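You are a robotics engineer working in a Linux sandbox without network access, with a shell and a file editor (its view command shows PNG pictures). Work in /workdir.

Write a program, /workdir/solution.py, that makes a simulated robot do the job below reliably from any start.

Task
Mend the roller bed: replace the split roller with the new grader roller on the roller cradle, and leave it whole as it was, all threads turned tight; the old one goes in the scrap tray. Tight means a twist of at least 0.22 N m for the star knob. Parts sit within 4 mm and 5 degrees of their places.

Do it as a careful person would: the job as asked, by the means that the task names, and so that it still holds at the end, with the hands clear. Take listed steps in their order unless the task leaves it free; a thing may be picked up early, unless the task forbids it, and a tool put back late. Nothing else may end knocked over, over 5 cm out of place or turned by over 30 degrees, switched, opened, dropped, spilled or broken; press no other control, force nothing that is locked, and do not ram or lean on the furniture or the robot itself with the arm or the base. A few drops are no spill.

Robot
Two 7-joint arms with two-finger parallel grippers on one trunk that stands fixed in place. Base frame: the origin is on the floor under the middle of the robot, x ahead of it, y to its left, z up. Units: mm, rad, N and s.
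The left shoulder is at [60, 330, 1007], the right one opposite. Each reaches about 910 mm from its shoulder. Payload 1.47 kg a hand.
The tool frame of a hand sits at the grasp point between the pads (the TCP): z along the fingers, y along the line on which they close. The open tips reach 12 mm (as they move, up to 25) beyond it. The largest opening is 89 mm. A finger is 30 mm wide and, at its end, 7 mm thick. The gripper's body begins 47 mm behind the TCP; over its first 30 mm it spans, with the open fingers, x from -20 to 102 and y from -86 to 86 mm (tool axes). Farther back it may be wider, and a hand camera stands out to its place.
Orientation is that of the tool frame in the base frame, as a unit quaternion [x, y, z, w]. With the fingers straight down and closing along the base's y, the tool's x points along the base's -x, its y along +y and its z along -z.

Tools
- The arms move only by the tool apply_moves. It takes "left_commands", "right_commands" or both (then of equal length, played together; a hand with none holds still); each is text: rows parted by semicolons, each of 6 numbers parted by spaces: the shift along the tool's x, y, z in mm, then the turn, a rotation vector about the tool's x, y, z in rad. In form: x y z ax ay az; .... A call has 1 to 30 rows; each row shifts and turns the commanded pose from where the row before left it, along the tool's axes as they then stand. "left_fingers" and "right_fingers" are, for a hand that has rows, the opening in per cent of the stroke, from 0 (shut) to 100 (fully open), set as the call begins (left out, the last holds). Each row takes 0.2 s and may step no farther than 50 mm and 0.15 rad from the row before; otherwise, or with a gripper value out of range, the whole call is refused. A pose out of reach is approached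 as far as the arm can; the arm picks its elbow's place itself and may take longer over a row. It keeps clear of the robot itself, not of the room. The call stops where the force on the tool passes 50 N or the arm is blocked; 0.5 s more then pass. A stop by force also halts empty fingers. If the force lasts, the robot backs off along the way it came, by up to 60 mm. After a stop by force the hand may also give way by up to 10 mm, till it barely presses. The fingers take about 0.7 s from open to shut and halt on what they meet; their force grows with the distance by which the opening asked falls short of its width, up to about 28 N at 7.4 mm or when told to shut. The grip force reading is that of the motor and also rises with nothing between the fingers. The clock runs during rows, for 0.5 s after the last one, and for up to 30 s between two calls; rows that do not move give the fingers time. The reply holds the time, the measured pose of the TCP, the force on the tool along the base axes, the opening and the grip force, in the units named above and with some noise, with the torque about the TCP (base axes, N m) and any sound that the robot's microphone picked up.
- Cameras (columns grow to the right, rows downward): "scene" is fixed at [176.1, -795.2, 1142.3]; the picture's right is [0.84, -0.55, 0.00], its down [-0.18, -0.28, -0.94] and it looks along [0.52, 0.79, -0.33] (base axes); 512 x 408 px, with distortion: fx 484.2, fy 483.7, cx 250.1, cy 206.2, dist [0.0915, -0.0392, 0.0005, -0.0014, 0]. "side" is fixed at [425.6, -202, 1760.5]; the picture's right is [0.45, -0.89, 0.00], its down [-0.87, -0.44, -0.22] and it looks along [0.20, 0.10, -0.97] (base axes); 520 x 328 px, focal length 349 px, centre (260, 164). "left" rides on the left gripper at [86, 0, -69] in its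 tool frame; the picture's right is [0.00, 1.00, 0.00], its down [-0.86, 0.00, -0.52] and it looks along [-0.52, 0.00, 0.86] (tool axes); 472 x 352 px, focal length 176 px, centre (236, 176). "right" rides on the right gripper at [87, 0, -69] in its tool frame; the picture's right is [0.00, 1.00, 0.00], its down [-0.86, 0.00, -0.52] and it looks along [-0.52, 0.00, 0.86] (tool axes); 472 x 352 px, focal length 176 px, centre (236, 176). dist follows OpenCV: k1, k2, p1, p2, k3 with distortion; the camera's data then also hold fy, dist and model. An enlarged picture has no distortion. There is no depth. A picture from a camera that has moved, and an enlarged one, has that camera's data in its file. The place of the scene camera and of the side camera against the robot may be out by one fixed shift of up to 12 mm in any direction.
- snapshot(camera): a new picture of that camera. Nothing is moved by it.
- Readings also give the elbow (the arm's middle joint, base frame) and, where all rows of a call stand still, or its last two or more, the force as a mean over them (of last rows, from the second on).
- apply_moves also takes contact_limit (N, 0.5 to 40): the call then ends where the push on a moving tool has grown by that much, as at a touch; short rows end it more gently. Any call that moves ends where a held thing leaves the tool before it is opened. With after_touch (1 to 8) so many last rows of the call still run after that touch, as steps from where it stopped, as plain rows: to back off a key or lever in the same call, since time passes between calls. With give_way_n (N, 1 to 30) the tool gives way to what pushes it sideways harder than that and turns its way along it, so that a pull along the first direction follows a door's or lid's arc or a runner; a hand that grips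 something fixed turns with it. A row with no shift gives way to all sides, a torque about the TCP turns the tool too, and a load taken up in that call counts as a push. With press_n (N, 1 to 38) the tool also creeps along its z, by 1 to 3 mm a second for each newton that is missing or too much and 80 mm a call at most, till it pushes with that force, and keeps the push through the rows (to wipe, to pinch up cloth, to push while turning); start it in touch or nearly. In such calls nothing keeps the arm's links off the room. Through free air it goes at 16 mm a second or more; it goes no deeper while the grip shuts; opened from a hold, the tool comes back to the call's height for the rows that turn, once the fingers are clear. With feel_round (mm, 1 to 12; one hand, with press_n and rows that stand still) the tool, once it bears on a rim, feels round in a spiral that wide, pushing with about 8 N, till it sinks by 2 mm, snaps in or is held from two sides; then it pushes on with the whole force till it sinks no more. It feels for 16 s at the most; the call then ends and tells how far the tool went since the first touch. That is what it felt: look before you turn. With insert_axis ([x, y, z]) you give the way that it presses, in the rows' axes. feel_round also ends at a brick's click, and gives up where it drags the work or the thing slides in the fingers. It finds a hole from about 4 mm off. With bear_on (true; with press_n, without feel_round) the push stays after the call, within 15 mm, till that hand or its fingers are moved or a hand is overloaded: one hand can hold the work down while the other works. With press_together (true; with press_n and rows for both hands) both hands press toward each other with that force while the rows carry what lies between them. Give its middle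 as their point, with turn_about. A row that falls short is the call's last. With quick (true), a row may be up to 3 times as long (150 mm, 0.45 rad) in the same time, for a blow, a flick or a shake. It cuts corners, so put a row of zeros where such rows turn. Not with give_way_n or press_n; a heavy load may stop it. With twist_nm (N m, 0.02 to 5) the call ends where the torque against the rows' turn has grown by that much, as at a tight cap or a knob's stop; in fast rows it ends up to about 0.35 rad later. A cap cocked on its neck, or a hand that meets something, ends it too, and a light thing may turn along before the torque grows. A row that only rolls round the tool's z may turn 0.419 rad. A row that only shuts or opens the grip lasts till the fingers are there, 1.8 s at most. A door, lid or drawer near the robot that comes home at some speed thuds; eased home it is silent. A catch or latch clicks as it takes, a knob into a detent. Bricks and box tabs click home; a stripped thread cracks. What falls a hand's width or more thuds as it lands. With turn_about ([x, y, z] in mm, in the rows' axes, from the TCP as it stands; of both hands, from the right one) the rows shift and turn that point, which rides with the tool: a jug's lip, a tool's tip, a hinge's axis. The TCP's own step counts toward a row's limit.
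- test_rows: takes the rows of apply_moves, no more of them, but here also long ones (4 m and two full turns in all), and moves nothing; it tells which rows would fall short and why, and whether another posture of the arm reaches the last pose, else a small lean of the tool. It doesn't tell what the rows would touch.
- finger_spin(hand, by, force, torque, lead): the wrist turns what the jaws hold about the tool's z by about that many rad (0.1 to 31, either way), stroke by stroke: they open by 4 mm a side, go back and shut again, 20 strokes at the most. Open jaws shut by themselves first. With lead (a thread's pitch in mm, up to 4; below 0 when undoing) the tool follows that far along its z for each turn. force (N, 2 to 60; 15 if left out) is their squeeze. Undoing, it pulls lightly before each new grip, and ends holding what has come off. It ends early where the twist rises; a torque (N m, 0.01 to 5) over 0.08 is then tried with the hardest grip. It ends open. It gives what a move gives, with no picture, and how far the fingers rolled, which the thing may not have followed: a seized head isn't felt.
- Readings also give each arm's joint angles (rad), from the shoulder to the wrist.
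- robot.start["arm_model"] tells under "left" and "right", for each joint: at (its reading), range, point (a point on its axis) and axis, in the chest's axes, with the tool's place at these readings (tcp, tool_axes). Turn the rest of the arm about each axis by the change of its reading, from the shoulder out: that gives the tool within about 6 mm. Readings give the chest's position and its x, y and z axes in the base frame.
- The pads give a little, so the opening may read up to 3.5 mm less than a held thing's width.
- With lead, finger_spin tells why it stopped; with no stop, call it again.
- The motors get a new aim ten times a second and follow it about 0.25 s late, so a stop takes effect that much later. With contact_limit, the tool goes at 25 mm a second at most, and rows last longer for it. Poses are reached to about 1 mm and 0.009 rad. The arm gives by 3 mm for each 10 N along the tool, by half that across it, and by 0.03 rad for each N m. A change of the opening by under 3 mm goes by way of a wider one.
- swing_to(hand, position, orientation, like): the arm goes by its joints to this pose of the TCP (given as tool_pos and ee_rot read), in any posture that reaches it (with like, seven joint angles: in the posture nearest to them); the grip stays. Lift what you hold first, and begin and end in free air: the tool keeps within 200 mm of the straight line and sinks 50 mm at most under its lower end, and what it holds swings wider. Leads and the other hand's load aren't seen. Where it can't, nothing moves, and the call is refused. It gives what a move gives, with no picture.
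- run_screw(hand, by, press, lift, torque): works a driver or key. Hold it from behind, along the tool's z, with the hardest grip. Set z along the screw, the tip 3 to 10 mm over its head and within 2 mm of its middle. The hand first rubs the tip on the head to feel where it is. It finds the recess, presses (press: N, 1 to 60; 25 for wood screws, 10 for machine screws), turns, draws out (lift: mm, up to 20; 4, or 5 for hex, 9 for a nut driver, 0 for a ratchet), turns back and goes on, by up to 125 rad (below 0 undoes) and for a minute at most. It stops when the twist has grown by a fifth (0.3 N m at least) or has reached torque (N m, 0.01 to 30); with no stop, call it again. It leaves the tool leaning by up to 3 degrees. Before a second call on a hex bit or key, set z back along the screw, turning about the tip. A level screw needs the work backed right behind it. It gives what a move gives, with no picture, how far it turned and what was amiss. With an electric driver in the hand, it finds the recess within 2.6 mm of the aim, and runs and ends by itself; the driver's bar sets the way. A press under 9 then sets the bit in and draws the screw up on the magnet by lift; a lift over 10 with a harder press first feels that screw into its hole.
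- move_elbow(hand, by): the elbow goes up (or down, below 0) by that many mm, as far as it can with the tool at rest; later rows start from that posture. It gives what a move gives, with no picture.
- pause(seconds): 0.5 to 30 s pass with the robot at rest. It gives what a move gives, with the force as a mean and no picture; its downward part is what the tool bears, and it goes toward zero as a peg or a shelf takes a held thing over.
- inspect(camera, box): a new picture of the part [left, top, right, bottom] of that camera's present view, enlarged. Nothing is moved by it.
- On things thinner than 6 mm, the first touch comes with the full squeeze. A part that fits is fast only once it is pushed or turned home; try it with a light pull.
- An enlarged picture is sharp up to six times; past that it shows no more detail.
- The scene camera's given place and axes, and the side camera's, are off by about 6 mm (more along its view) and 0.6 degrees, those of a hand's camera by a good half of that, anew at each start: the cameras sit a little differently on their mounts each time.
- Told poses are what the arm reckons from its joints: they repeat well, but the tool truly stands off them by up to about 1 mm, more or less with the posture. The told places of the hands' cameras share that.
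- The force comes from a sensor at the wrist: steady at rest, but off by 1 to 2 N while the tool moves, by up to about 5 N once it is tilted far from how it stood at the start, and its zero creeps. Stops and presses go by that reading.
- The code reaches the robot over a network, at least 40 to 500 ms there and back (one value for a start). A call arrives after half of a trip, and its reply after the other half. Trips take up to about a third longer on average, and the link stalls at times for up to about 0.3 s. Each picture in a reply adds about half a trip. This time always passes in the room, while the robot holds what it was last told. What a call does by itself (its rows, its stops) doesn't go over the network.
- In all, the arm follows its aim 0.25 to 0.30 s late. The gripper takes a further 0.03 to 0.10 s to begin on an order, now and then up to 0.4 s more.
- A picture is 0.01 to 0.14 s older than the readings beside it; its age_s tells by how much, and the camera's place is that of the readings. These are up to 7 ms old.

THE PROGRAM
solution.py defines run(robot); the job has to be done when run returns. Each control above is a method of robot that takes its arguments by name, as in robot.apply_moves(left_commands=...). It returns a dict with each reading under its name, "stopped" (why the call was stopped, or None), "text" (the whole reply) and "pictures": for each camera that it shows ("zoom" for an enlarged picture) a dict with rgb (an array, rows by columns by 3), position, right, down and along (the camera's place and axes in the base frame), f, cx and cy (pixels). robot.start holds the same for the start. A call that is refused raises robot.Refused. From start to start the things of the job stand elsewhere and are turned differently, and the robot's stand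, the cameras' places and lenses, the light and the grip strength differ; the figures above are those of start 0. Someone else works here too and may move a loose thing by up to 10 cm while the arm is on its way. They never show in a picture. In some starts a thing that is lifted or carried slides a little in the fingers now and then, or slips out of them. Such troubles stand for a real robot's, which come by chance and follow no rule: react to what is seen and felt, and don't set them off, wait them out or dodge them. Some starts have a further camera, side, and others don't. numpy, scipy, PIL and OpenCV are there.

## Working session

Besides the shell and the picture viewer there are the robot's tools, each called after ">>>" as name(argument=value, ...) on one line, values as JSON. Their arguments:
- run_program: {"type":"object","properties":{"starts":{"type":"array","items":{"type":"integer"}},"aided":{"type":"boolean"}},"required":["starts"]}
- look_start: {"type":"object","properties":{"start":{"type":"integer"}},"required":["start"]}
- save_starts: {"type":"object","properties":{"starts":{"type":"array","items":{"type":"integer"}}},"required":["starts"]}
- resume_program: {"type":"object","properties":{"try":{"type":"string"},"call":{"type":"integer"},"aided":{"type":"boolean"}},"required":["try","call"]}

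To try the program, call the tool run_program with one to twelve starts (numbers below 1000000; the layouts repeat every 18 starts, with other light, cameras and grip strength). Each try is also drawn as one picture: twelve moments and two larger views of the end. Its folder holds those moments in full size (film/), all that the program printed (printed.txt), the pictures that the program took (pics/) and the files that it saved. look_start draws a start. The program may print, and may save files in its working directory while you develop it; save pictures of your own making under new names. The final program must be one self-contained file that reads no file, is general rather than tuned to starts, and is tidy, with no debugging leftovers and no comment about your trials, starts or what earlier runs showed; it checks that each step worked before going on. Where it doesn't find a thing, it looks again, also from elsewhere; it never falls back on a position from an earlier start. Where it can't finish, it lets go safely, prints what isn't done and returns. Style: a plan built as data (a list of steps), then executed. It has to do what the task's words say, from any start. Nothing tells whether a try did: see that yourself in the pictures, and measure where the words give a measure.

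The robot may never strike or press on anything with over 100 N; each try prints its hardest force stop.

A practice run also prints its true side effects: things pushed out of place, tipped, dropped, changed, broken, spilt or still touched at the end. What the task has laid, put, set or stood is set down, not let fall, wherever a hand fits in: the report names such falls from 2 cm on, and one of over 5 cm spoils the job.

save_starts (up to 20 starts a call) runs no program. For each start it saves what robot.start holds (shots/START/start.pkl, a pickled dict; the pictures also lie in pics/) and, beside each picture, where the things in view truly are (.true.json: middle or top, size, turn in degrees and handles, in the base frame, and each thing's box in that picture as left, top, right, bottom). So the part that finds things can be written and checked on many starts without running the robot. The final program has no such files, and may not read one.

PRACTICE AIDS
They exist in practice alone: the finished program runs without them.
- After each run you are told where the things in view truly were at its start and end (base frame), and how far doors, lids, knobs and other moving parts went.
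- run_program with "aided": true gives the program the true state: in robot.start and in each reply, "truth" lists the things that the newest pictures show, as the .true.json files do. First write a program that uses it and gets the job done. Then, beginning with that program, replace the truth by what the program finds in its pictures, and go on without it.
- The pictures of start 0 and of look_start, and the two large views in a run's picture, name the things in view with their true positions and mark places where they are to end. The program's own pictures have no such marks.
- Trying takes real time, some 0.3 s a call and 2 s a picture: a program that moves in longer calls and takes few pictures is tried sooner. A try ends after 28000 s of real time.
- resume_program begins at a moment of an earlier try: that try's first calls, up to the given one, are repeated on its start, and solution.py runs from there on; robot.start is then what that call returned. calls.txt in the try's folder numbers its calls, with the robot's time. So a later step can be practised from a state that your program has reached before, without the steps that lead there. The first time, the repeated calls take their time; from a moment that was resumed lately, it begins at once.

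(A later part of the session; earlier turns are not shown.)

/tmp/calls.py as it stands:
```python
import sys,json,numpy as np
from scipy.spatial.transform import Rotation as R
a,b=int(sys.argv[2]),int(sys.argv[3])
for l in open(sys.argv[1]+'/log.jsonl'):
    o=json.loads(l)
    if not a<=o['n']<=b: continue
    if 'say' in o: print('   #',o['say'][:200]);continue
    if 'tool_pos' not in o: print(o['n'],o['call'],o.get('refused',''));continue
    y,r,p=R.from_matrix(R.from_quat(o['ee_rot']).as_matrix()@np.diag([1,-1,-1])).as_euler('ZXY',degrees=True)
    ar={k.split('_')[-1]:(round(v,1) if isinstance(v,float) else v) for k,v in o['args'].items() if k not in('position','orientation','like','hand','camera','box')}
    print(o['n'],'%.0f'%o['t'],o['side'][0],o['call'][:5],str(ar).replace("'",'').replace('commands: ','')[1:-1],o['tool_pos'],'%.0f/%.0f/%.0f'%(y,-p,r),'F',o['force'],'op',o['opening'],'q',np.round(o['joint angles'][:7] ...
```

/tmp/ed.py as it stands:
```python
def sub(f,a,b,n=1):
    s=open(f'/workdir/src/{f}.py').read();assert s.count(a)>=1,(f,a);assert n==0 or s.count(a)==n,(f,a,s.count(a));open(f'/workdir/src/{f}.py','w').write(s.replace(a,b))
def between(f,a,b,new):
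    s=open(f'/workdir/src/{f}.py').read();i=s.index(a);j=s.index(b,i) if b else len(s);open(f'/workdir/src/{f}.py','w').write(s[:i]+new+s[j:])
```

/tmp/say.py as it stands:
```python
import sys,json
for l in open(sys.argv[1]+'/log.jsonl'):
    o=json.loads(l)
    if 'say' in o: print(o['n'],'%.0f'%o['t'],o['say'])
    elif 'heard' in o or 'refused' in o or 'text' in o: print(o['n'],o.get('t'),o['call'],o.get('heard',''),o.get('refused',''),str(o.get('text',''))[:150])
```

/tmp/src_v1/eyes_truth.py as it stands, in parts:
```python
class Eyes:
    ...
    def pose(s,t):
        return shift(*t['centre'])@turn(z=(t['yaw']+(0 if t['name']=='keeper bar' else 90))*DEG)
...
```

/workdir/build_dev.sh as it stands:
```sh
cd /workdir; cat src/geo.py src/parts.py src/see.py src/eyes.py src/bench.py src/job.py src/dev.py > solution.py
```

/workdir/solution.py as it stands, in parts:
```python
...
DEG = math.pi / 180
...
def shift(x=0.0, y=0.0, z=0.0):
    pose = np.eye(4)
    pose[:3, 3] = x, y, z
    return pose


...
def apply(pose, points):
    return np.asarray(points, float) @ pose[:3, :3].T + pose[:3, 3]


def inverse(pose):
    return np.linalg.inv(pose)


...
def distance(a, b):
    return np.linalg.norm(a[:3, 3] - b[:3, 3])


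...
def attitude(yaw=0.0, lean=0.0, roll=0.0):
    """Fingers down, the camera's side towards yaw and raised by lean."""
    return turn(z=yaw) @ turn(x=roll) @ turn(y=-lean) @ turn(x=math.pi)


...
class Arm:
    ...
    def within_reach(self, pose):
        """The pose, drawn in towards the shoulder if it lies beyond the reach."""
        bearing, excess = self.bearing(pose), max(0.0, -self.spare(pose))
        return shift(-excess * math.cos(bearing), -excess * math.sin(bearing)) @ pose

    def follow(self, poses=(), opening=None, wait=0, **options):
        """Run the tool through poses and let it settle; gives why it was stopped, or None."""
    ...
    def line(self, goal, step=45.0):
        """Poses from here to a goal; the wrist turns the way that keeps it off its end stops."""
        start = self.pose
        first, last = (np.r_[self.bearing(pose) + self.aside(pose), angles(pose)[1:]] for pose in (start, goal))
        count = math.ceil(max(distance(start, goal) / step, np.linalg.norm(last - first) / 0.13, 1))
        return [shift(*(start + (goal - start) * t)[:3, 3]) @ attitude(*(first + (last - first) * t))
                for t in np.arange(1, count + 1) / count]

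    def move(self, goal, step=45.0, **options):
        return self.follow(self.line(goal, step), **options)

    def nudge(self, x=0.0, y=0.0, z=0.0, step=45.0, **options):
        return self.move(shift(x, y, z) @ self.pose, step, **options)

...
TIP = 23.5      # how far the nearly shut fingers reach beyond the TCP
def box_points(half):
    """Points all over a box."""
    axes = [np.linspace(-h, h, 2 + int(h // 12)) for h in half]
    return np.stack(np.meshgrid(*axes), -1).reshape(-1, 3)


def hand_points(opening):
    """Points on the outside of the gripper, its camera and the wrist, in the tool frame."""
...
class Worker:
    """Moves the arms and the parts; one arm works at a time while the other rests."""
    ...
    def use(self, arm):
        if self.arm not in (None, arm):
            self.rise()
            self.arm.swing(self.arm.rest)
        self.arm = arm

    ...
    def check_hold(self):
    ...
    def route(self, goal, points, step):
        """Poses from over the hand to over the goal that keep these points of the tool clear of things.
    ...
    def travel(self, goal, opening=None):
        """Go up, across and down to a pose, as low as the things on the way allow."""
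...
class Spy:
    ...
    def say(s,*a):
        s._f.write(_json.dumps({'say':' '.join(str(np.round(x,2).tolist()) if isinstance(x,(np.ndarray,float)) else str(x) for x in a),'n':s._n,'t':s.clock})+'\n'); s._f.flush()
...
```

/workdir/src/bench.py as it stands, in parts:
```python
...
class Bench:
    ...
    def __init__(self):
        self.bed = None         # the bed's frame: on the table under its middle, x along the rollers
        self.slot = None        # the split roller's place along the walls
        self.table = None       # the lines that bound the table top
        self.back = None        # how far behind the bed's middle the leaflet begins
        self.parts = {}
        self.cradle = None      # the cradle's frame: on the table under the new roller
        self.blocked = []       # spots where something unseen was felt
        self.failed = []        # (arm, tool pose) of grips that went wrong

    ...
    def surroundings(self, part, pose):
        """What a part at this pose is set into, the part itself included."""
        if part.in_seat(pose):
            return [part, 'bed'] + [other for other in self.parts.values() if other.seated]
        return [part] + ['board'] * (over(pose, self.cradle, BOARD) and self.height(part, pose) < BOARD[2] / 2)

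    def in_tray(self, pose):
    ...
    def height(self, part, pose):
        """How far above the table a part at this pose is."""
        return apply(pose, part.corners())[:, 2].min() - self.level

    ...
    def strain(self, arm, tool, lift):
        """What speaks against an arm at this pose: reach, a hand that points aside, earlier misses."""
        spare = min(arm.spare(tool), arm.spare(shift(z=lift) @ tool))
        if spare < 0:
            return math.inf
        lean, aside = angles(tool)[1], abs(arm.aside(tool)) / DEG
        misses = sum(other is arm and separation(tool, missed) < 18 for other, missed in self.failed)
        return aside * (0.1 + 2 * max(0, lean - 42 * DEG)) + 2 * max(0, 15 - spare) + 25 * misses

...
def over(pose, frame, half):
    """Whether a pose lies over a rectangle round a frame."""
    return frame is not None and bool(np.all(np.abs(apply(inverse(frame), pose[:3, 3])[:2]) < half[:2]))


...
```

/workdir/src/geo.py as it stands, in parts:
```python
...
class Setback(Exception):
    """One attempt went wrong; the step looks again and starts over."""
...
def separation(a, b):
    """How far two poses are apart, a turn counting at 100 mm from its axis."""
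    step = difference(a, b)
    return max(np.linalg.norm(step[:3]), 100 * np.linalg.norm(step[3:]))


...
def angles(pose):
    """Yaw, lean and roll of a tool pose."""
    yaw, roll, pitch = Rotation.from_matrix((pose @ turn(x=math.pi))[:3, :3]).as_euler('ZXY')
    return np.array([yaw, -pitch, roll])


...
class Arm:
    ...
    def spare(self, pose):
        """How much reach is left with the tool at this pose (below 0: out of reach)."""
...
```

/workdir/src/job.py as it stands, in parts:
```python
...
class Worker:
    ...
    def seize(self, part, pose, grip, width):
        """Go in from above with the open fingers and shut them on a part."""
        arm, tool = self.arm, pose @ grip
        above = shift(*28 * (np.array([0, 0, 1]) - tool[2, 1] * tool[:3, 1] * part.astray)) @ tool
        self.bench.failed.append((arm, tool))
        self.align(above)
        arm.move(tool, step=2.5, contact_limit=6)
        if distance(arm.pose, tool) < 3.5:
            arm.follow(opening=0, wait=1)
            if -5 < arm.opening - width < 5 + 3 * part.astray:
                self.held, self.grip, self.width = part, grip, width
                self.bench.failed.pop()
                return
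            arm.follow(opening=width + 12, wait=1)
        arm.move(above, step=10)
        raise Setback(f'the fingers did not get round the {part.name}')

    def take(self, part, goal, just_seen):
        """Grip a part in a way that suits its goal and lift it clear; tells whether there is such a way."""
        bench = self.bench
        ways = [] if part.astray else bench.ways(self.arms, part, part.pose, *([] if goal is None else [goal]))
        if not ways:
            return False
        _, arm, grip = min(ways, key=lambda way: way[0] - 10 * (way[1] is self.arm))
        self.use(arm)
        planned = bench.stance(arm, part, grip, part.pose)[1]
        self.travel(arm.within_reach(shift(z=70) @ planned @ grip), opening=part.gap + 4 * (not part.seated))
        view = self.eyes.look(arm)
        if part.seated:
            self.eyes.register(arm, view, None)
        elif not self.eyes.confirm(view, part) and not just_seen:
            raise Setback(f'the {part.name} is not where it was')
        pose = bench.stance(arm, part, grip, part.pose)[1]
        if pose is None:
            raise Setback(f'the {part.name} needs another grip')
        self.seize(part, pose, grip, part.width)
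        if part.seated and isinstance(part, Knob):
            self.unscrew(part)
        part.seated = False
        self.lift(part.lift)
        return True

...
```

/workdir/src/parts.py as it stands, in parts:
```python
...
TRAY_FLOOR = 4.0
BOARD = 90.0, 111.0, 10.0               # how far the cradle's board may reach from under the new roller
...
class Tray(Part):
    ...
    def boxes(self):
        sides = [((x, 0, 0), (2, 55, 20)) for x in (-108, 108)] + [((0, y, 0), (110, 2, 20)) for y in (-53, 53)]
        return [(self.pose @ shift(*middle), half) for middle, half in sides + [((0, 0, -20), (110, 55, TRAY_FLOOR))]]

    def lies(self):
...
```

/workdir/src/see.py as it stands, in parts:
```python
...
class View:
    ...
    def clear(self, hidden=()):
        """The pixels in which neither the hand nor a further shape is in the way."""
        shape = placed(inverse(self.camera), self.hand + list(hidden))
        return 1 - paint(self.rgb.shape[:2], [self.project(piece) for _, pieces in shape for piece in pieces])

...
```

```bash
cd /workdir && python - <<'E'
exec(open('/tmp/ed.py').read())
sub('bench',"""        return [part] + ['board'] * (over(pose, self.cradle, BOARD) and self.height(part, pose) < BOARD[2] / 2)
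""","""        beside_board = over(pose, self.cradle, BOARD) and self.height(part, pose) < BOARD[2] / 2
        return [part, 'board'] if beside_board else [part]
""")
E
(timeout 560 python /tmp/plan.py 0 1 2 3 4 5 6 7 8 > /tmp/p1.txt 2>&1 & timeout 560 python /tmp/plan.py 9 10 11 12 13 14 15 16 17 > /tmp/p2.txt 2>&1; wait); cat /tmp/p1.txt /tmp/p2.txt
```

```text
0 14s b175 fb r l30 r-0 s15 (0,-204,0) | nb l l-0 r-0 s65 (-78,324,90) | fn r l20 h60 (130,-156,0) | nn l l-0 h140 (-13,432,0) | S r-0 | N l10
1 14s b251 fb l l35 r0 s20 (26,-204,0) | nb l l-0 r-0 s118 (-78,312,90) | fn l l25 h65 (26,360,0) | nn l l-0 h140 (91,372,0) | S r-0 | N l-0
2 13s b191 fb l l30 r0 s15 (13,-204,0) | nb l l-0 r-0 s118 (-13,372,0) | fn l l25 h65 (78,432,0) | nn l l-0 h140 (-65,432,0) | S r-0 | N l-0
3 13s b175 fb l l30 r0 s15 (0,-204,0) | nb l l-0 r-0 s118 (-65,348,90) | fn l l25 h65 (104,420,0) | nn l l-0 h140 (-13,360,0) | S r-0 | N l-0
4 13s b190 fb l l30 r0 s15 (13,-204,0) | nb r l-0 r-0 s65 (-13,-456,0) | fn l l20 h60 (130,156,0) | nn l l-0 h140 (-78,372,0) | S r-0 | N l-0
5 15s b175 fb r l30 r-0 s15 (0,-204,0) | nb r l-0 r-0 s118 (-13,-456,0) | fn r l20 h60 (130,-156,0) | nn l l-0 h140 (-65,456,0) | S r-0 | N l10
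6 13s b215 fb l l35 r0 s20 (26,-204,0) | nb l l-0 r-0 s118 (-78,312,90) | fn l l25 h65 (-13,360,0) | nn l l-0 h140 (-13,432,0) | S r-0 | N l10
7 12s b300 fb l l35 r5 s3 (52,-204,0) | nb l l-0 r-0 s110 (-13,444,0) | fn l l25 h55 (104,192,0) | nn l l-0 h140 (-65,504,0) | S r30 | N l-0
8 13s b260 fb l l35 r0 s28 (65,-204,0) | nb l l-0 r-0 s139 (-13,384,0) | fn l l20 h70 (-78,312,0) | nn l l-0 h140 (-78,252,0) | S r10 | N l-0
9 15s b245 fb l l35 r0 s20 (26,-204,0) | nb r l-0 r-0 s65 (-13,-456,0) | fn l l25 h65 (117,192,0) | nn l l-0 h140 (39,420,0) | S r-0 | N l-0
10 11s b195 fb l l-0 r-0 s8 (-13,-204,0) | nb l l-0 r-0 s157 (-65,492,90) | fn l l15 h80 (130,12,0) | nn l l-0 h140 (-78,192,0) | S r15 | N l-0
11 13s b175 fb l l30 r0 s25 (0,-204,0) | nb l l-0 r-0 s139 (-65,324,90) | fn l l20 h70 (130,12,0) | nn l l-0 h140 (0,432,0) | S r10 | N l-0
12 12s b300 fb l l35 r0 s20 (26,-204,0) | nb l l-0 r-0 s118 (-13,420,0) | fn l l25 h65 (-78,192,0) | nn l l-0 h140 (-65,360,0) | S r-0 | N l-0
13 12s b235 fb l l35 r0 s28 (65,-204,0) | nb l l-0 r-0 s139 (-65,312,90) | fn l l15 h65 (-13,192,0) | nn l l-0 h140 (0,420,0) | S r10 | N l10
14 13s b230 fb r l40 r0 s13 (52,-204,0) | nb l l-0 r-0 s93 (-13,384,0) | fn r l20 h45 (130,-156,0) | nn l l15 h140 (104,276,0) | S r-0 | N l-0
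15 13s b250 fb r l40 r0 s13 (78,-204,0) | nb r l-0 r-0 s93 (-13,-456,0) | fn l l20 h45 (130,156,0) | nn r l-0 h140 (-91,-192,0) | S r-0 | N l-0
16 15s b175 fb l l30 r0 s25 (0,-204,0) | nb r l-0 r-0 s35 (-13,-456,0) | fn l l20 h70 (130,144,0) | nn l l-0 h140 (-65,456,0) | S r10 | N l-0
17 15s b249 fb l l35 r0 s20 (26,-204,0) | nb r l-0 r-0 s65 (-13,-456,0) | fn l l25 h65 (78,192,0) | nn l l15 h140 (104,252,0) | S r-0 | N l-0
```

```bash
cd /workdir && cat > src/push.py <<'E'


# ---- development only: push a laid-aside bar up to the tray, to practise getting it out again
def push(worker,name):
    bench,part,tray=worker.bench,worker.bench.parts[name],worker.bench.parts['scrap tray']
    arm=worker.arms[1];worker.use(arm)
    gap=[3,6,1.5][int(abs(worker.robot.start['left_tool_pos'][0])*10)%3]
    x,y=part.pose[:2,3]
    tool=shift(x,y+22,bench.level+4+TIP+5)@attitude(0,30*DEG)@shift(15,0,0)
    worker.travel(arm.within_reach(shift(z=60)@tool),opening=0.01);arm.move(tool,step=5,contact_limit=6)
    want=tray.pose[1,3]+55+8+gap
    arm.nudge(y=want+8+7.5-arm.pose[1,3],step=3,contact_limit=8);arm.nudge(y=10);arm.nudge(z=60)
    print('pushed',np.round(part.pose[:3,3]),'to',want,'gap',gap)
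def show(worker,name):
    part=worker.bench.parts[name];print(name,np.round(apply(inverse(worker.bench.bed),part.pose[:3,3])),part.seated)
PLAN=[PLAN[0],PLAN[2],PLAN[4],('push',push,'far bar'),PLAN[7],('show',show,'far bar')]
E
sh build_dev.sh && cat src/push.py >> solution.py && python -c "import ast;ast.parse(open('solution.py').read())"
```

```text
(no output)
```

>>> run_program(starts=[0,2,10,13], aided=true)

```text
start 0: the program ran to its end; ended at 884 s after 475 calls; force stops 0; side effects: none; picture: runs/019_start0/film.png
truly, at the start (base frame, mm): grader roller middle [670.0, 40.0, 785.0], turned -90.0 degrees; grader roller middle [670.0, -20.0, 785.0], turned -90.0 degrees; grader roller middle [736.0, 220.0, 785.0], turned -90.0 degrees; grader roller middle [670.0, -140.0, 785.0], turned -90.0 degrees; keeper bar middle [592.0, -50.0, 800.0], turned -90.0 degrees; keeper bar middle [748.0, -50.0, 800.0], turned -90.0 degrees; star knob middle [592.0, -50.0, 822.0], turned -90.0 degrees; star knob middle [748.0, -50.0, 822.0], turned -90.0 degrees; split roller middle [670.0, -80.0, 785.0], turned -90.0 degrees; scrap tray top [670.0, -390.0, 744.0], turned -90.0 degrees; scrap tray middle [670.0, -390.0, 760.0], turned -90.0 degrees
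truly, at the end (base frame, mm): grader roller middle [670.0, 40.0, 785.0], turned -90.0 degrees; grader roller middle [670.0, -20.0, 785.0], turned -90.0 degrees; grader roller middle [736.0, 220.0, 785.0], turned -90.0 degrees; grader roller middle [670.0, -140.0, 785.0], turned -90.0 degrees; keeper bar middle [592.0, -50.0, 800.0], turned -90.0 degrees; keeper bar middle [748.0, -51.0, 800.0], turned -90.0 degrees; star knob middle [592.0, -50.0, 822.0], turned -90.0 degrees; star knob middle [800.0, -204.0, 752.0], turned 153.0 degrees; split roller middle [670.0, -80.0, 785.0], turned -90.0 degrees; scrap tray top [679.0, -410.0, 744.0], turned -89.0 degrees; scrap tray middle [679.0, -410.0, 760.0], turned -89.0 degrees
pushed [ 671. -254.  750.] to -321.2840125390445 gap 6
Setback: the far bar is not where it was.
Setback: the fingers did not get round the far bar.
Setback: the fingers did not get round the far bar.
Setback: the fingers did not get round the far bar.
Setback: the fingers did not get round the far bar.
Setback: the fingers did not get round the far bar.
Setback: the fingers did not get round the far bar.
Setback: the fingers did not get round the far bar.
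Setback: the fingers did not get round the far bar.
Setback: the fingers did not get round the far bar.
Setback: the fingers did not get round the far bar.
Setback: the fingers did not get round the far bar.
Setback: the fingers did not get round the far bar.
far bar [78.  0. 60.] True
The roller bed is mended.

start 2: the program ran to its end; ended at 546 s after 270 calls; force stops 0; side effects: none; picture: runs/019_start2/film.png
truly, at the start (base frame, mm): grader roller middle [670.0, 140.0, 785.0], turned -90.0 degrees; grader roller middle [670.0, 80.0, 785.0], turned -90.0 degrees; grader roller middle [705.0, 255.0, 785.0], turned -88.0 degrees; grader roller middle [670.0, -40.0, 785.0], turned -90.0 degrees; keeper bar middle [592.0, 50.0, 800.0], turned -90.0 degrees; keeper bar middle [748.0, 50.0, 800.0], turned -90.0 degrees; star knob middle [592.0, 50.0, 822.0], turned -90.0 degrees; star knob middle [748.0, 50.0, 822.0], turned -90.0 degrees; split roller middle [670.0, 20.0, 785.0], turned -90.0 degrees; scrap tray top [670.0, -290.0, 744.0], turned -90.0 degrees; roller cradle middle [703.0, 296.0, 765.0], turned -88.0 degrees; scrap tray middle [670.0, -290.0, 760.0], turned -90.0 degrees
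truly, at the end (base frame, mm): grader roller middle [670.0, 140.0, 785.0], turned -90.0 degrees; grader roller middle [670.0, 80.0, 785.0], turned -90.0 degrees; grader roller middle [705.0, 255.0, 785.0], turned -88.0 degrees; grader roller middle [670.0, -40.0, 785.0], turned -90.0 degrees; keeper bar middle [592.0, 50.0, 800.0], turned -90.0 degrees; keeper bar middle [748.0, 50.0, 800.0], turned -90.0 degrees; star knob middle [592.0, 50.0, 822.0], turned -90.0 degrees; star knob middle [749.0, 483.0, 752.0], turned -60.0 degrees; split roller middle [670.0, 20.0, 785.0], turned -90.0 degrees; scrap tray top [663.0, -296.0, 744.0], turned -91.0 degrees; scrap tray middle [663.0, -296.0, 760.0], turned -91.0 degrees; roller cradle middle [703.0, 296.0, 765.0], turned -88.0 degrees
pushed [ 685. -154.  750.] to -225.28059645542618 gap 1.5
Setback: the far bar is not where it was.
Setback: the fingers did not get round the far bar.
far bar [78.  0. 60.] True
The roller bed is mended.

start 10: the program ran to its end; ended at 686 s after 384 calls; force stops 0; side effects: none; picture: runs/019_start10/film.png
truly, at the start (base frame, mm): grader roller middle [670.0, 240.0, 785.0], turned -90.0 degrees; grader roller middle [670.0, 180.0, 785.0], turned -90.0 degrees; grader roller middle [730.0, 442.0, 785.0], turned -127.0 degrees; grader roller middle [670.0, 60.0, 785.0], turned -90.0 degrees; keeper bar middle [592.0, 150.0, 800.0], turned -90.0 degrees; keeper bar middle [748.0, 150.0, 800.0], turned -90.0 degrees; star knob middle [592.0, 150.0, 822.0], turned -90.0 degrees; star knob middle [748.0, 150.0, 822.0], turned -90.0 degrees; split roller middle [670.0, 120.0, 785.0], turned -90.0 degrees; scrap tray top [670.0, -190.0, 744.0],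 turned -90.0 degrees; scrap tray middle [670.0, -190.0, 760.0], turned -90.0 degrees
truly, at the end (base frame, mm): grader roller middle [670.0, 240.0, 785.0], turned -90.0 degrees; grader roller middle [670.0, 180.0, 785.0], turned -90.0 degrees; grader roller middle [730.0, 442.0, 785.0], turned -127.0 degrees; grader roller middle [670.0, 60.0, 785.0], turned -90.0 degrees; keeper bar middle [592.0, 150.0, 800.0], turned -90.0 degrees; keeper bar middle [748.0, 151.0, 800.0], turned -90.0 degrees; star knob middle [592.0, 150.0, 822.0], turned -90.0 degrees; star knob middle [800.0, 162.0, 752.0], turned -75.0 degrees; split roller middle [670.0, 120.0, 785.0], turned -90.0 degrees; scrap tray top [671.0, -195.0, 744.0], turned -91.0 degrees; roller cradle middle [754.0, 474.0, 765.0], turned -127.0 degrees
pushed [658. -54. 750.] to -121.09971481708126 gap 6
Setback: the far bar is not where it was.
Setback: the far bar needs another grip.
Setback: the far bar needs another grip.
Setback: the far bar needs another grip.
Setback: the far bar needs another grip.
Setback: the far bar needs another grip.
Setback: the far bar needs another grip.
Setback: the far bar needs another grip.
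Setback: the far bar needs another grip.
Setback: the far bar needs another grip.
Setback: the far bar needs another grip.
Setback: the left hand fell 5 mm short.
far bar [78. -0. 60.] True
The roller bed is mended.

start 13: the program ran to its end; ended at 534 s after 243 calls; force stops 0; side effects: none; picture: runs/019_start13/film.png
truly, at the start (base frame, mm): grader roller middle [670.0, 190.0, 785.0], turned -90.0 degrees; grader roller middle [670.0, 130.0, 785.0], turned -90.0 degrees; grader roller middle [776.0, 376.0, 785.0], turned -72.0 degrees; grader roller middle [670.0, 10.0, 785.0], turned -90.0 degrees; keeper bar middle [592.0, 100.0, 800.0], turned -90.0 degrees; keeper bar middle [748.0, 100.0, 800.0], turned -90.0 degrees; star knob middle [592.0, 100.0, 822.0], turned -90.0 degrees; star knob middle [748.0, 100.0, 822.0], turned -90.0 degrees; split roller middle [670.0, 70.0, 785.0], turned -90.0 degrees; scrap tray top [670.0, -240.0, 744.0], turned -90.0 degrees
truly, at the end (base frame, mm): grader roller middle [670.0, 190.0, 785.0], turned -90.0 degrees; grader roller middle [670.0, 130.0, 785.0], turned -90.0 degrees; grader roller middle [776.0, 376.0, 785.0], turned -72.0 degrees; grader roller middle [670.0, 10.0, 785.0], turned -90.0 degrees; keeper bar middle [592.0, 100.0, 800.0], turned -90.0 degrees; keeper bar middle [748.0, 101.0, 800.0], turned -90.0 degrees; star knob middle [592.0, 100.0, 822.0], turned -90.0 degrees; star knob middle [800.0, 125.0, 752.0], turned 162.0 degrees; split roller middle [670.0, 70.0, 785.0], turned -90.0 degrees; scrap tray top [670.0, -240.0, 744.0], turned -90.0 degrees; roller cradle middle [763.0, 415.0, 765.0], turned -72.0 degrees; scrap tray middle [670.0, -240.0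, 760.0], turned -90.0 degrees
pushed [ 736. -104.  750.] to -171.1752754376047 gap 6
Setback: the far bar is not where it was.
Setback: the far bar slipped out of the fingers.
far bar [78.  0. 60.] True
The roller bed is mended.
```

```bash
cd /workdir && python /tmp/say.py runs/019_start0 | cut -c1-190 | awk '/STEP push/{p=1} p' | head -70
```

```text
167 338 STEP push
173 353 STEP put the far keeper bar back
176 356 confirm far bar 0.0 [670.54, -254.06, 750.28] 0.41
176 356 SETBACK the far bar is not where it was
179 360 find far bar 1 0.86 [667.95, -319.95, 750.21] [0.0, 0.02, 1.0] 175.23
191 379 find far bar 3 0.75 [667.78, -320.14, 750.17] [0.0, 0.03, 1.0] 175.26
194 388 confirm far bar 0.87 [667.98, -320.09, 750.26] 175.14
200 396 SETBACK the fingers did not get round the far bar
204 401 find far bar 1 0.86 [667.99, -320.01, 750.36] [0.0, -0.0, 1.0] 175.12
215 421 find far bar 3 0.88 [667.81, -320.41, 749.83] [0.0, 0.03, 1.0] 175.13
218 430 confirm far bar 0.88 [667.92, -320.22, 750.09] 175.12
221 435 SETBACK the fingers did not get round the far bar
225 440 find far bar 1 0.86 [667.84, -320.12, 750.27] [0.01, -0.0, 1.0] 175.21
236 459 find far bar 3 0.89 [668.06, -319.98, 750.2] [0.0, 0.02, 1.0] 175.2
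239 467 confirm far bar 0.89 [667.74, -319.97, 750.24] 175.12
242 472 SETBACK the fingers did not get round the far bar
246 477 find far bar 1 0.86 [667.73, -320.04, 750.2] [-0.0, -0.0, 1.0] 175.25
257 496 find far bar 3 0.89 [668.13, -320.37, 749.95] [0.0, 0.02, 1.0] 175.17
260 504 confirm far bar 0.88 [667.64, -319.89, 750.25] 175.15
263 509 SETBACK the fingers did not get round the far bar
267 514 find far bar 1 0.86 [668.09, -320.17, 750.31] [0.0, -0.0, 1.0] 175.15
278 532 find far bar 3 0.89 [667.91, -320.17, 750.46] [0.0, 0.02, 1.0] 175.18
281 540 confirm far bar 0.87 [667.45, -320.0, 750.55] 175.21
284 545 SETBACK the fingers did not get round the far bar
288 550 find far bar 1 0.85 [667.95, -319.72, 750.47] [0.0, -0.0, 1.0] 175.28
299 570 find far bar 3 0.89 [667.73, -320.18, 750.38] [-0.0, 0.02, 1.0] 175.18
302 578 confirm far bar 0.87 [667.31, -320.11, 750.55] 175.16
305 584 SETBACK the fingers did not get round the far bar
309 589 find far bar 1 0.86 [667.83, -320.01, 749.74] [-0.0, 0.0, 1.0] 175.17
320 608 find far bar 3 0.9 [667.98, -320.31, 750.37] [0.0, 0.03, 1.0] 175.19
323 616 confirm far bar 0.87 [667.51, -320.01, 750.54] 175.27
326 621 SETBACK the fingers did not get round the far bar
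330 626 find far bar 1 0.86 [667.97, -320.12, 749.97] [0.0, -0.0, 1.0] 175.25
341 645 find far bar 3 0.89 [667.82, -320.14, 750.21] [0.0, 0.03, 1.0] 175.15
344 653 confirm far bar 0.86 [667.53, -320.03, 750.55] 175.15
348 659 SETBACK the fingers did not get round the far bar
352 664 find far bar 1 0.86 [668.2, -320.2, 750.09] [0.01, -0.0, 1.0] 175.22
363 683 find far bar 3 0.89 [667.96, -320.17, 750.07] [-0.0, 0.01, 1.0] 175.23
366 691 confirm far bar 0.87 [667.73, -320.39, 750.53] 175.23
370 697 SETBACK the fingers did not get round the far bar
374 702 find far bar 1 0.86 [668.12, -320.14, 750.25] [-0.0, -0.0, 1.0] 175.1
385 721 find far bar 3 0.89 [667.9, -320.5, 750.15] [0.0, 0.02, 1.0] 175.22
388 730 confirm far bar 0.89 [667.75, -320.04, 750.28] 175.19
394 739 SETBACK the fingers did not get round the far bar
398 744 find far bar 1 0.86 [668.28, -320.09, 750.6] [0.01, -0.0, 1.0] 175.12
410 764 find far bar 3 0.89 [667.92, -320.32, 750.06] [0.0, 0.02, 1.0] 175.19
413 772 confirm far bar 0.88 [667.65, -320.12, 750.47] 175.32
416 777 SETBACK the fingers did not get round the far bar
420 782 find far bar 1 0.87 [667.69, -319.78, 749.61] [0.0, -0.0, 1.0] 175.15
431 800 find far bar 3 0.9 [667.8, -320.34, 749.88] [-0.0, 0.02, 1.0] 175.22
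434 808 confirm far bar 0.87 [667.38, -320.14, 750.49] 175.16
439 816 SETBACK the fingers did not get round the far bar
442 820 find far bar 1 0.86 [667.99, -320.14, 749.92] [-0.0, -0.0, 1.0] 175.2
453 838 find far bar 3 0.92 [667.94, -320.12, 750.13] [0.0, 0.01, 1.0] 175.14
457 848 confirm far bar 0.87 [667.6, -320.24, 750.5] 175.15
466 867 in hand far bar 0.73 [1.5, 0.0, 0.51] -0.07
466 867 register 0.85 [0.04, -0.21, -0.26] [-0.02, 0.58, 0.0]
468 873 insert far bar 0 0 left -0.12 [-0.8, 0.8, 0.9]
473 879 confirm far bar 0.6 [748.39, -50.53, 800.38] 90.11
473 879 STEP show
```

```bash
cd /workdir && python /tmp/say.py runs/019_start10 | cut -c1-190 | awk '/STEP push/{p=1} p' | head -40;  python /tmp/say.py runs/019_start13 | cut -c1-190 | awk '/STEP push/{p=1} p' | head -40; python /tmp/say.py runs/019_start2 | cut -c1-190 | awk '/STEP push/{p=1} p' | head -40
```

```text
153 290 STEP push
160 310 STEP put the far keeper bar back
165 320 confirm far bar 0.0 [657.71, -54.47, 750.11] 1.37
165 320 SETBACK the far bar is not where it was
168 324 find far bar 1 0.85 [653.99, -119.58, 750.18] [0.0, 0.02, 1.0] 174.57
177 338 find far bar 3 0.75 [654.08, -119.32, 750.13] [0.0, 0.0, 1.0] 174.67
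180 345 confirm far bar 0.87 [653.92, -119.12, 750.17] 174.46
180 345 SETBACK the far bar needs another grip
183 348 find far bar 1 0.85 [654.74, -119.65, 750.05] [0.0, -0.0, 1.0] 174.51
192 362 find far bar 3 0.77 [654.19, -119.82, 749.83] [-0.0, 0.01, 1.0] 174.57
195 369 confirm far bar 0.86 [653.8, -119.39, 750.3] 174.54
195 369 SETBACK the far bar needs another grip
198 373 find far bar 1 0.86 [654.1, -119.65, 749.62] [0.0, -0.0, 1.0] 174.55
207 386 find far bar 3 0.78 [654.12, -119.84, 750.0] [0.0, 0.03, 1.0] 174.53
210 394 confirm far bar 0.86 [653.68, -119.44, 750.27] 174.56
210 394 SETBACK the far bar needs another grip
213 397 find far bar 1 0.86 [654.48, -119.47, 749.69] [0.0, -0.0, 1.0] 174.48
222 411 find far bar 3 0.74 [653.97, -119.68, 749.87] [0.0, 0.01, 1.0] 174.57
225 418 confirm far bar 0.87 [654.01, -119.12, 750.24] 174.52
225 418 SETBACK the far bar needs another grip
228 422 find far bar 1 0.86 [654.13, -119.43, 750.21] [0.0, -0.0, 1.0] 174.47
237 436 find far bar 3 0.75 [654.42, -119.58, 749.91] [0.0, 0.01, 1.0] 174.62
240 443 confirm far bar 0.87 [653.9, -119.53, 750.23] 174.44
240 443 SETBACK the far bar needs another grip
243 446 find far bar 1 0.86 [654.39, -119.18, 750.09] [0.01, -0.0, 1.0] 174.58
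252 460 find far bar 3 0.78 [654.03, -119.64, 750.1] [0.0, 0.02, 1.0] 174.6
255 468 confirm far bar 0.86 [653.8, -119.52, 750.26] 174.45
255 468 SETBACK the far bar needs another grip
258 471 find far bar 1 0.85 [654.12, -119.62, 750.28] [0.01, -0.0, 1.0] 174.53
267 485 find far bar 3 0.77 [654.03, -119.8, 750.46] [0.0, 0.03, 1.0] 174.58
270 493 confirm far bar 0.87 [653.92, -119.57, 750.2] 174.46
270 493 SETBACK the far bar needs another grip
273 497 find far bar 1 0.85 [654.53, -119.86, 749.9] [0.0, -0.0, 1.0] 174.48
282 510 find far bar 3 0.76 [653.92, -119.67, 749.65] [0.0, 0.01, 1.0] 174.61
285 518 confirm far bar 0.86 [653.73, -119.39, 750.21] 174.59
285 518 SETBACK the far bar needs another grip
288 521 find far bar 1 0.86 [654.24, -119.3, 750.36] [0.01, -0.0, 1.0] 174.51
297 535 find far bar 3 0.77 [654.07, -119.53, 750.0] [0.0, 0.02, 1.0] 174.62
300 542 confirm far bar 0.87 [653.97, -119.49, 750.19] 174.53
300 542 SETBACK the far bar needs another grip
164 354 STEP push
172 379 STEP put the far keeper bar back
177 391 confirm far bar 0.0 [735.62, -103.88, 750.02] -0.55
177 391 SETBACK the far bar is not where it was
180 395 find far bar 1 0.5 [789.36, -159.73, 778.65] [0.23, -0.05, 0.97] -0.07
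191 420 find far bar 3 0.89 [788.49, -167.92, 750.07] [0.0, 0.05, 1.0] 2.82
191 420 rescue right [2.82, 15.0, -0.0] grip [-0.0, 15.0, 0.0] [26.1, 0.0, 19.75] False False
201 444 in hand far bar 0.71 [-0.18, 0.0, 1.12] 1.04
204 451 SETBACK the far bar slipped out of the fingers
208 456 find far bar 1 0.87 [735.33, -102.12, 749.52] [0.0, -0.0, 1.0] 0.48
217 474 find far bar 3 0.93 [735.84, -101.89, 749.6] [-0.0, -0.02, 1.0] 0.46
223 492 confirm far bar 0.86 [735.93, -101.67, 750.26] 0.4
232 511 in hand far bar 0.74 [0.97, 0.0, 0.31] 0.66
232 511 register 0.81 [-0.33, 0.11, -1.48] [0.77, -0.08, 0.0]
236 521 insert far bar 0 0 left 2.06 [-2.3, 1.1, 6.9]
241 528 confirm far bar 0.53 [748.11, 101.47, 800.19] 89.96
241 528 STEP show
174 344 STEP push
181 365 STEP put the far keeper bar back
186 377 confirm far bar 0.0 [685.44, -154.23, 749.92] 0.15
186 377 SETBACK the far bar is not where it was
192 389 find far bar 1 0.86 [682.55, -223.65, 749.82] [0.01, 0.02, 1.0] 174.88
201 404 find far bar 3 0.82 [682.36, -223.67, 750.2] [0.01, 0.05, 1.0] 174.95
201 404 rescue right [-5.05, -0.0, -0.0] grip [0.0, 0.0, -0.0] [60.0, 0.0, 21.5] False False
208 422 SETBACK the fingers did not get round the far bar
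212 427 find far bar 1 0.87 [683.37, -215.77, 750.17] [0.0, -0.0, 1.0] 0.65
221 442 find far bar 3 0.91 [683.17, -216.26, 749.44] [-0.0, 0.03, 1.0] 0.56
221 442 rescue right [0.56, 30.0, 0.0] grip [-0.0, 30.0, -0.0] [131.78, 0.0, 20.66] False True
226 461 slide [0.0, 45.0, 0.0]
232 470 confirm far bar 0.84 [683.04, -176.87, 749.83] 2.64
238 485 confirm far bar 0.84 [682.98, -176.64, 750.04] 2.67
247 503 in hand far bar 0.73 [0.56, 0.0, -3.51] -0.49
247 503 register 0.81 [0.17, -0.04, -0.25] [0.21, 0.01, 0.0]
249 509 insert far bar 0 0 left -0.91 [-0.1, -0.3, 0.9]
254 515 confirm far bar 0.49 [748.45, 49.38, 800.07] 90.36
259 522 find far bar 1 0.62 [748.48, 48.8, 800.59] [-0.02, -0.01, 1.0] 90.56
268 538 find far bar 3 0.6 [749.36, 49.83, 800.0] [-0.08, 0.0, 1.0] 90.35
268 538 STEP show
```

View /workdir/runs/019_start0/film.png

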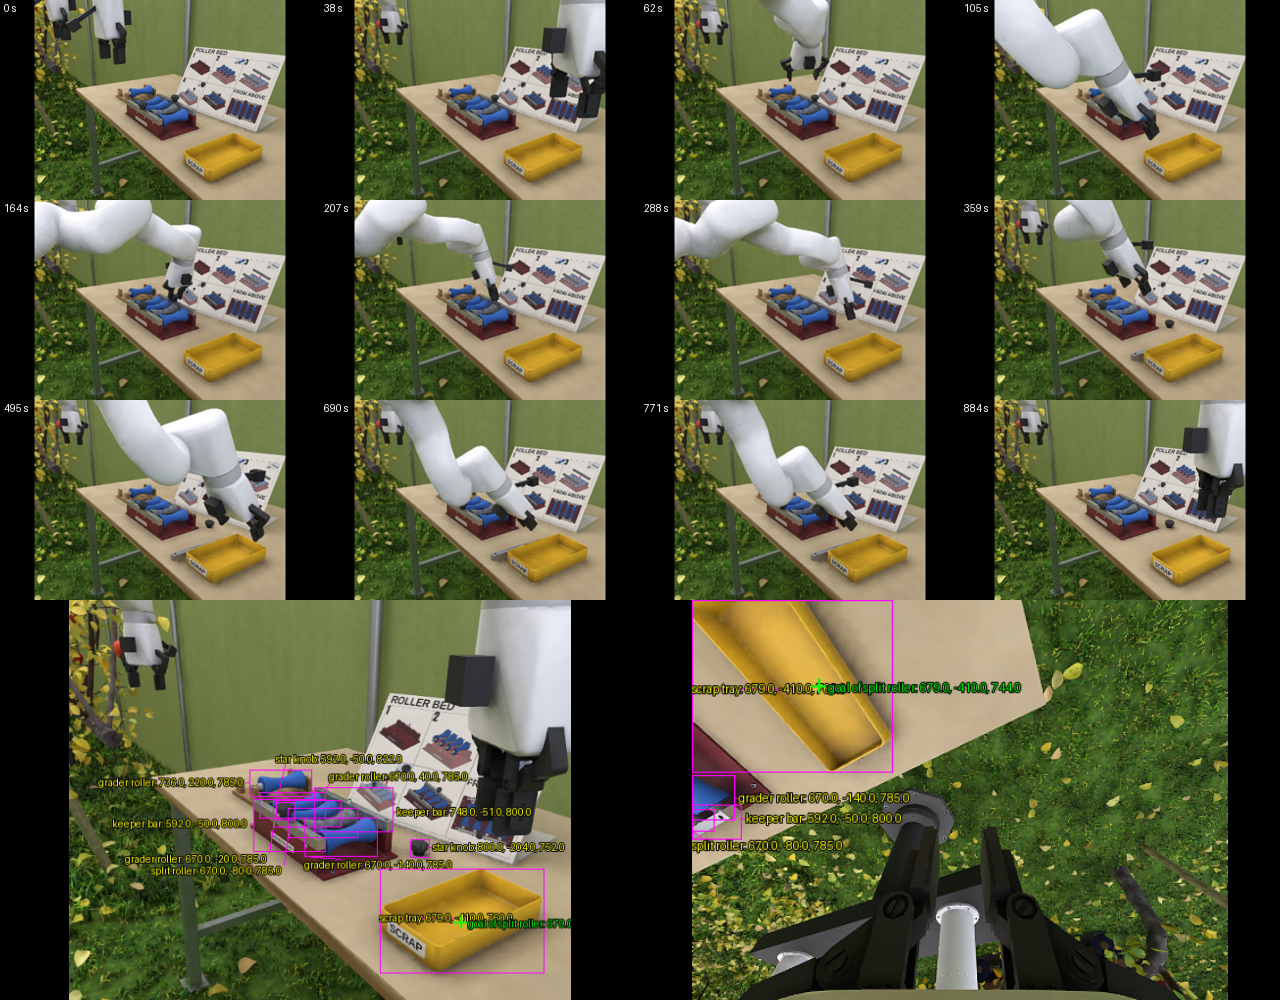

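```bash
cd /workdir && python /tmp/calls.py runs/019_start0 194 200 | cut -c1-230; python /tmp/calls.py runs/019_start0 218 221| cut -c1-230; echo; python /tmp/calls.py runs/019_start13 191 204| cut -c1-230; echo; python /tmp/say.py runs/019_start10 | cut -c1-190 | tail -22
```

```text
194 snapshot 
   # confirm far bar 0.87 [667.98, -320.09, 750.26] 175.14
195 390 r apply 4 [667.6, -318.9, 806.4] -5/36/-3 F [-2.1, -0.2, 10.2] op 26.7 q [0.4, 0.6, -0.3, 2.1, 1.0, -0.1, -0.7]   
196 391 r apply 2 [666.1, -318.1, 795.0] -5/35/-3 F [-0.9, 0.3, 4.2] op 26.4 q [0.4, 0.6, -0.2, 2.1, 1.0, -0.1, -0.7]   
197 392 r apply 2 [666.8, -320.1, 798.1] -5/34/-3 F [-0.3, -0.7, 0.2] op 26.4 q [0.4, 0.6, -0.3, 2.1, 1.0, -0.1, -0.7]   
198 393 r apply 2 [667.2, -318.9, 800.8] -5/35/-3 F [-0.4, -0.5, 0.1] op 26.4 q [0.4, 0.6, -0.2, 2.1, 1.0, -0.1, -0.7]   
199 395 r apply limit: 6, 13 [666.7, -318.9, 795.1] -5/35/-3 F [-0.9, -0.2, 1.4] op 26.4 q [0.4, 0.6, -0.2, 2.1, 1.0, -0.1, -0.7] stopped in row 6 (right hand): the force on the tool changed by as muc  
200 396 r apply 2 [667.1, -318.6, 799.6] -5/35/-3 F [-0.4, -0.4, 0.0] op 26.4 q [0.4, 0.6, -0.2, 2.1, 1.0, -0.1, -0.7]   
   # SETBACK the fingers did not get round the far bar
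218 snapshot 
   # confirm far bar 0.88 [667.92, -320.22, 750.09] 175.12
219 432 r apply 4 [666.3, -318.1, 800.1] -5/35/-4 F [-0.4, -0.5, -0.1] op 26.7 q [0.4, 0.5, -0.3, 2.2, 0.4, -0.1, -0.2]   
220 434 r apply limit: 6, 13 [667.6, -318.3, 794.6] -5/35/-4 F [-0.5, -0.4, 0.8] op 26.7 q [0.4, 0.6, -0.3, 2.2, 0.4, -0.2, -0.2] stopped in row 6 (right hand): the force on the tool changed by as muc  
221 435 r apply 2 [665.5, -318.1, 800.0] -5/35/-4 F [-0.5, -0.6, -0.3] op 26.7 q [0.4, 0.5, -0.3, 2.2, 0.4, -0.1, -0.2]   
   # SETBACK the fingers did not get round the far bar

191 snapshot 
   # find far bar 3 0.89 [788.49, -167.92, 750.07] [0.0, 0.05, 1.0] 2.82
   # rescue right [2.82, 15.0, -0.0] grip [-0.0, 15.0, 0.0] [26.1, 0.0, 19.75] False False
192 428 r apply fingers: 28.2, 9 [814.6, -166.3, 827.1] 3/15/0 F [0.3, -0.6, 0.0] op 24.8 q [0.2, 1.1, 0.1, 0.8, -0.1, 1.0, 0.2]   
193 430 r apply 2 [815.3, -166.4, 820.7] 3/15/0 F [-0.3, -0.3, 0.3] op 24.8 q [0.2, 1.1, 0.1, 0.8, -0.1, 1.0, 0.2]   
194 431 r apply 3 [814.1, -167.0, 797.8] 3/15/-0 F [-0.2, -0.5, 0.3] op 24.8 q [0.2, 1.2, 0.1, 0.8, -0.1, 0.9, 0.2]   
195 435 r apply limit: 6, 13 [815.0, -167.2, 769.1] 3/15/0 F [0.1, -0.5, 0.4] op 24.8 q [0.2, 1.2, 0.1, 0.8, -0.1, 0.9, 0.2]   
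196 436 r apply fingers: 0.0, 2 [815.0, -167.2, 769.1] 3/15/0 F [-0.6, -0.9, -0.1] op 16.0 q [0.2, 1.2, 0.1, 0.8, -0.1, 0.9, 0.2]   
197 439 r apply limit: 16, 10 [815.1, -167.2, 803.7] 3/15/0 F [0.1, -0.7, -1.9] op 16.0 q [0.2, 1.2, 0.1, 0.8, -0.1, 0.9, 0.2]   
198 441 r apply 3 [814.8, -166.9, 844.1] 3/15/0 F [-0.1, -0.8, -1.6] op 16.0 q [0.2, 1.1, 0.1, 0.8, -0.1, 1.0, 0.2]   
199 443 r apply 7 [761.6, -103.4, 819.1] 0/15/-0 F [-0.3, -0.7, -2.4] op 16.0 q [0.3, 0.9, 0.0, 1.1, -0.2, 0.8, 0.4]   
200 pause 
201 snapshot 
   # in hand far bar 0.71 [-0.18, 0.0, 1.12] 1.04
202 447 r apply 3 [761.0, -103.1, 804.4] 0/16/0 F [-0.2, -0.9, -1.9] op 16.0 q [0.3, 0.9, 0.0, 1.2, -0.2, 0.8, 0.4]   
203 449 r apply limit: 4, 18 [760.8, -102.4, 788.2] 0/16/0 F [0.0, -0.8, 0.7] op 0.0 q [0.3, 1.0, 0.0, 1.2, -0.2, 0.7, 0.4] stopped in row 9 (right hand): the force on the tool changed by as muc  
204 451 r apply fingers: 18.0, 3 [760.7, -102.3, 788.2] 0/16/-0 F [-0.1, -0.7, 0.1] op 16.0 q [0.3, 1.0, 0.0, 1.2, -0.2, 0.7, 0.4]   
   # SETBACK the far bar slipped out of the fingers

297 535 find far bar 3 0.77 [654.07, -119.53, 750.0] [0.0, 0.02, 1.0] 174.62
300 542 confirm far bar 0.87 [653.97, -119.49, 750.19] 174.53
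300 542 SETBACK the far bar needs another grip
303 545 find far bar 1 0.85 [654.63, -119.45, 750.24] [0.01, -0.0, 1.0] 174.56
312 559 find far bar 3 0.77 [654.27, -119.67, 749.91] [0.0, 0.02, 1.0] 174.57
315 566 confirm far bar 0.87 [653.79, -119.41, 750.22] 174.51
315 566 SETBACK the far bar needs another grip
318 569 find far bar 1 0.85 [654.52, -119.54, 750.11] [0.0, 0.0, 1.0] 174.63
327 583 find far bar 3 0.77 [654.08, -119.84, 750.42] [0.0, 0.02, 1.0] 174.58
330 591 confirm far bar 0.84 [653.78, -119.61, 750.3] 174.64
334 595 SETBACK the left hand fell 5 mm short
338 600 find far bar 1 0.86 [654.41, -119.48, 750.02] [0.0, -0.0, 1.0] 174.48
347 613 find far bar 3 0.81 [654.23, -120.11, 750.0] [0.0, 0.02, 1.0] 174.52
347 613 rescue right [-5.48, -0.0, -0.0] grip [-0.0, 0.0, -0.0] [-124.0, 0.0, 17.5] False True
354 634 slide [0.0, 45.0, 0.0]
360 643 confirm far bar 0.81 [653.22, -75.96, 750.14] -5.58
366 654 confirm far bar 0.87 [653.22, -76.11, 750.18] -5.51
375 671 in hand far bar 0.7 [0.9, 0.0, -2.46] -0.21
375 671 register 0.86 [-0.21, -0.36, -0.37] [0.27, -0.1, 0.0]
377 676 insert far bar 0 0 left -0.42 [0.7, -2.3, 2.7]
382 682 confirm far bar 0.69 [748.37, 150.6, 799.89] 89.81
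382 682 STEP show
```

```bash
cd /workdir && python - <<'E'
exec(open('/tmp/ed.py').read())
sub('parts',"""        sides = [((x, 0, 0), (2, 55, 20)) for x in (-108, 108)] + [((0, y, 0), (110, 2, 20)) for y in (-53, 53)]
        return [(self.pose @ shift(*middle), half) for middle, half in sides + [((0, 0, -20), (110, 55, TRAY_FLOOR))]]
""","""        \"\"\"Its floor and its walls, these taken as thicker than a finger.\"\"\"
        boxes = [((x, 0, 0), (4.5, 55, 20)) for x in (-105.5, 105.5)] + [((0, 0, -20), (110, 55, TRAY_FLOOR))]
        boxes += [((0, y, 0), (110, 4.5, 20)) for y in (-50.5, 50.5)]
        return [(self.pose @ shift(*middle), half) for middle, half in boxes]
""")
sub('bench',"""        spare = min(arm.spare(tool), arm.spare(shift(z=lift) @ tool))
        if spare < 0:
            return math.inf
        lean, aside = angles(tool)[1], abs(arm.aside(tool)) / DEG
        misses = sum(other is arm and separation(tool, missed) < 18 for other, missed in self.failed)
""","""        spare = min(arm.spare(tool), arm.spare(shift(z=lift) @ tool))
        misses = sum(other is arm and separation(tool, missed) < 18 for other, missed in self.failed)
        if spare < 0 or misses > 1:
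            return math.inf
        lean, aside = angles(tool)[1], abs(arm.aside(tool)) / DEG
""")
sub('bench',"# (arm, tool pose) of grips that went wrong","# (arm, tool pose) of the grips that went wrong since the last good one")
sub('job',"                self.bench.failed.pop()\n","                self.bench.failed.clear()\n")
sub('job',"""        if pose is None:
            raise Setback(f'the {part.name} needs another grip')
        self.seize""","""        if pose is None:
            return False
        self.seize""")
E
grep -n "failed" src/*.py
```

```text
src/bench.py:16:        self.failed = []        # (arm, tool pose) of the grips that went wrong since the last good one
src/bench.py:119:        misses = sum(other is arm and separation(tool, missed) < 18 for other, missed in self.failed)
src/job.py:163:        self.bench.failed.append((arm, tool))
src/job.py:170:                self.bench.failed.clear()
```

```bash
cd /workdir && cat > src/slips.py <<'E'


# ---- development only: open the fingers at a random point of a carry, to practise the recovery
_travel=Worker.travel
def _slippy(self,goal,opening=None):
    part,arm=self.held,self.arm
    if not hasattr(self,'rng'):
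        self.rng=np.random.default_rng(int(abs(self.robot.start['left_tool_pos'][0])*10)+SEED);self.count={}
    if part is not None and distance(arm.pose,goal)>90 and self.count.get(part.name,0)<2 and self.rng.random()<CHANCE:
        self.count[part.name]=self.count.get(part.name,0)+1
        points=np.vstack([hand_points(arm.opening),apply(inverse(self.grip),box_points(part.half))])
        way=self.route(goal,points,15);k=int(self.rng.integers(1,len(way)))
        arm.follow(arm.line(way[0],20)+way[1:k])
        at=(arm.pose@inverse(self.grip))
        SPY.say('DROP',part.name,apply(inverse(self.bench.bed),at[:3,3]));print('DROP',part.name,np.round(apply(inverse(self.bench.bed),at[:3,3])))
        arm.follow(way[k:k+2],opening=part.width+14,wait=0);arm.nudge(z=12);arm.follow(opening=0,wait=1)
        part.pose=at
        self.check_hold()
    return _travel(self,goal,opening)
Worker.travel=_slippy
SEED,CHANCE=0,.45
E
sh build_dev.sh && cat src/slips.py >> solution.py && python -c "import ast;ast.parse(open('solution.py').read())"
```

```text
(no output)
```

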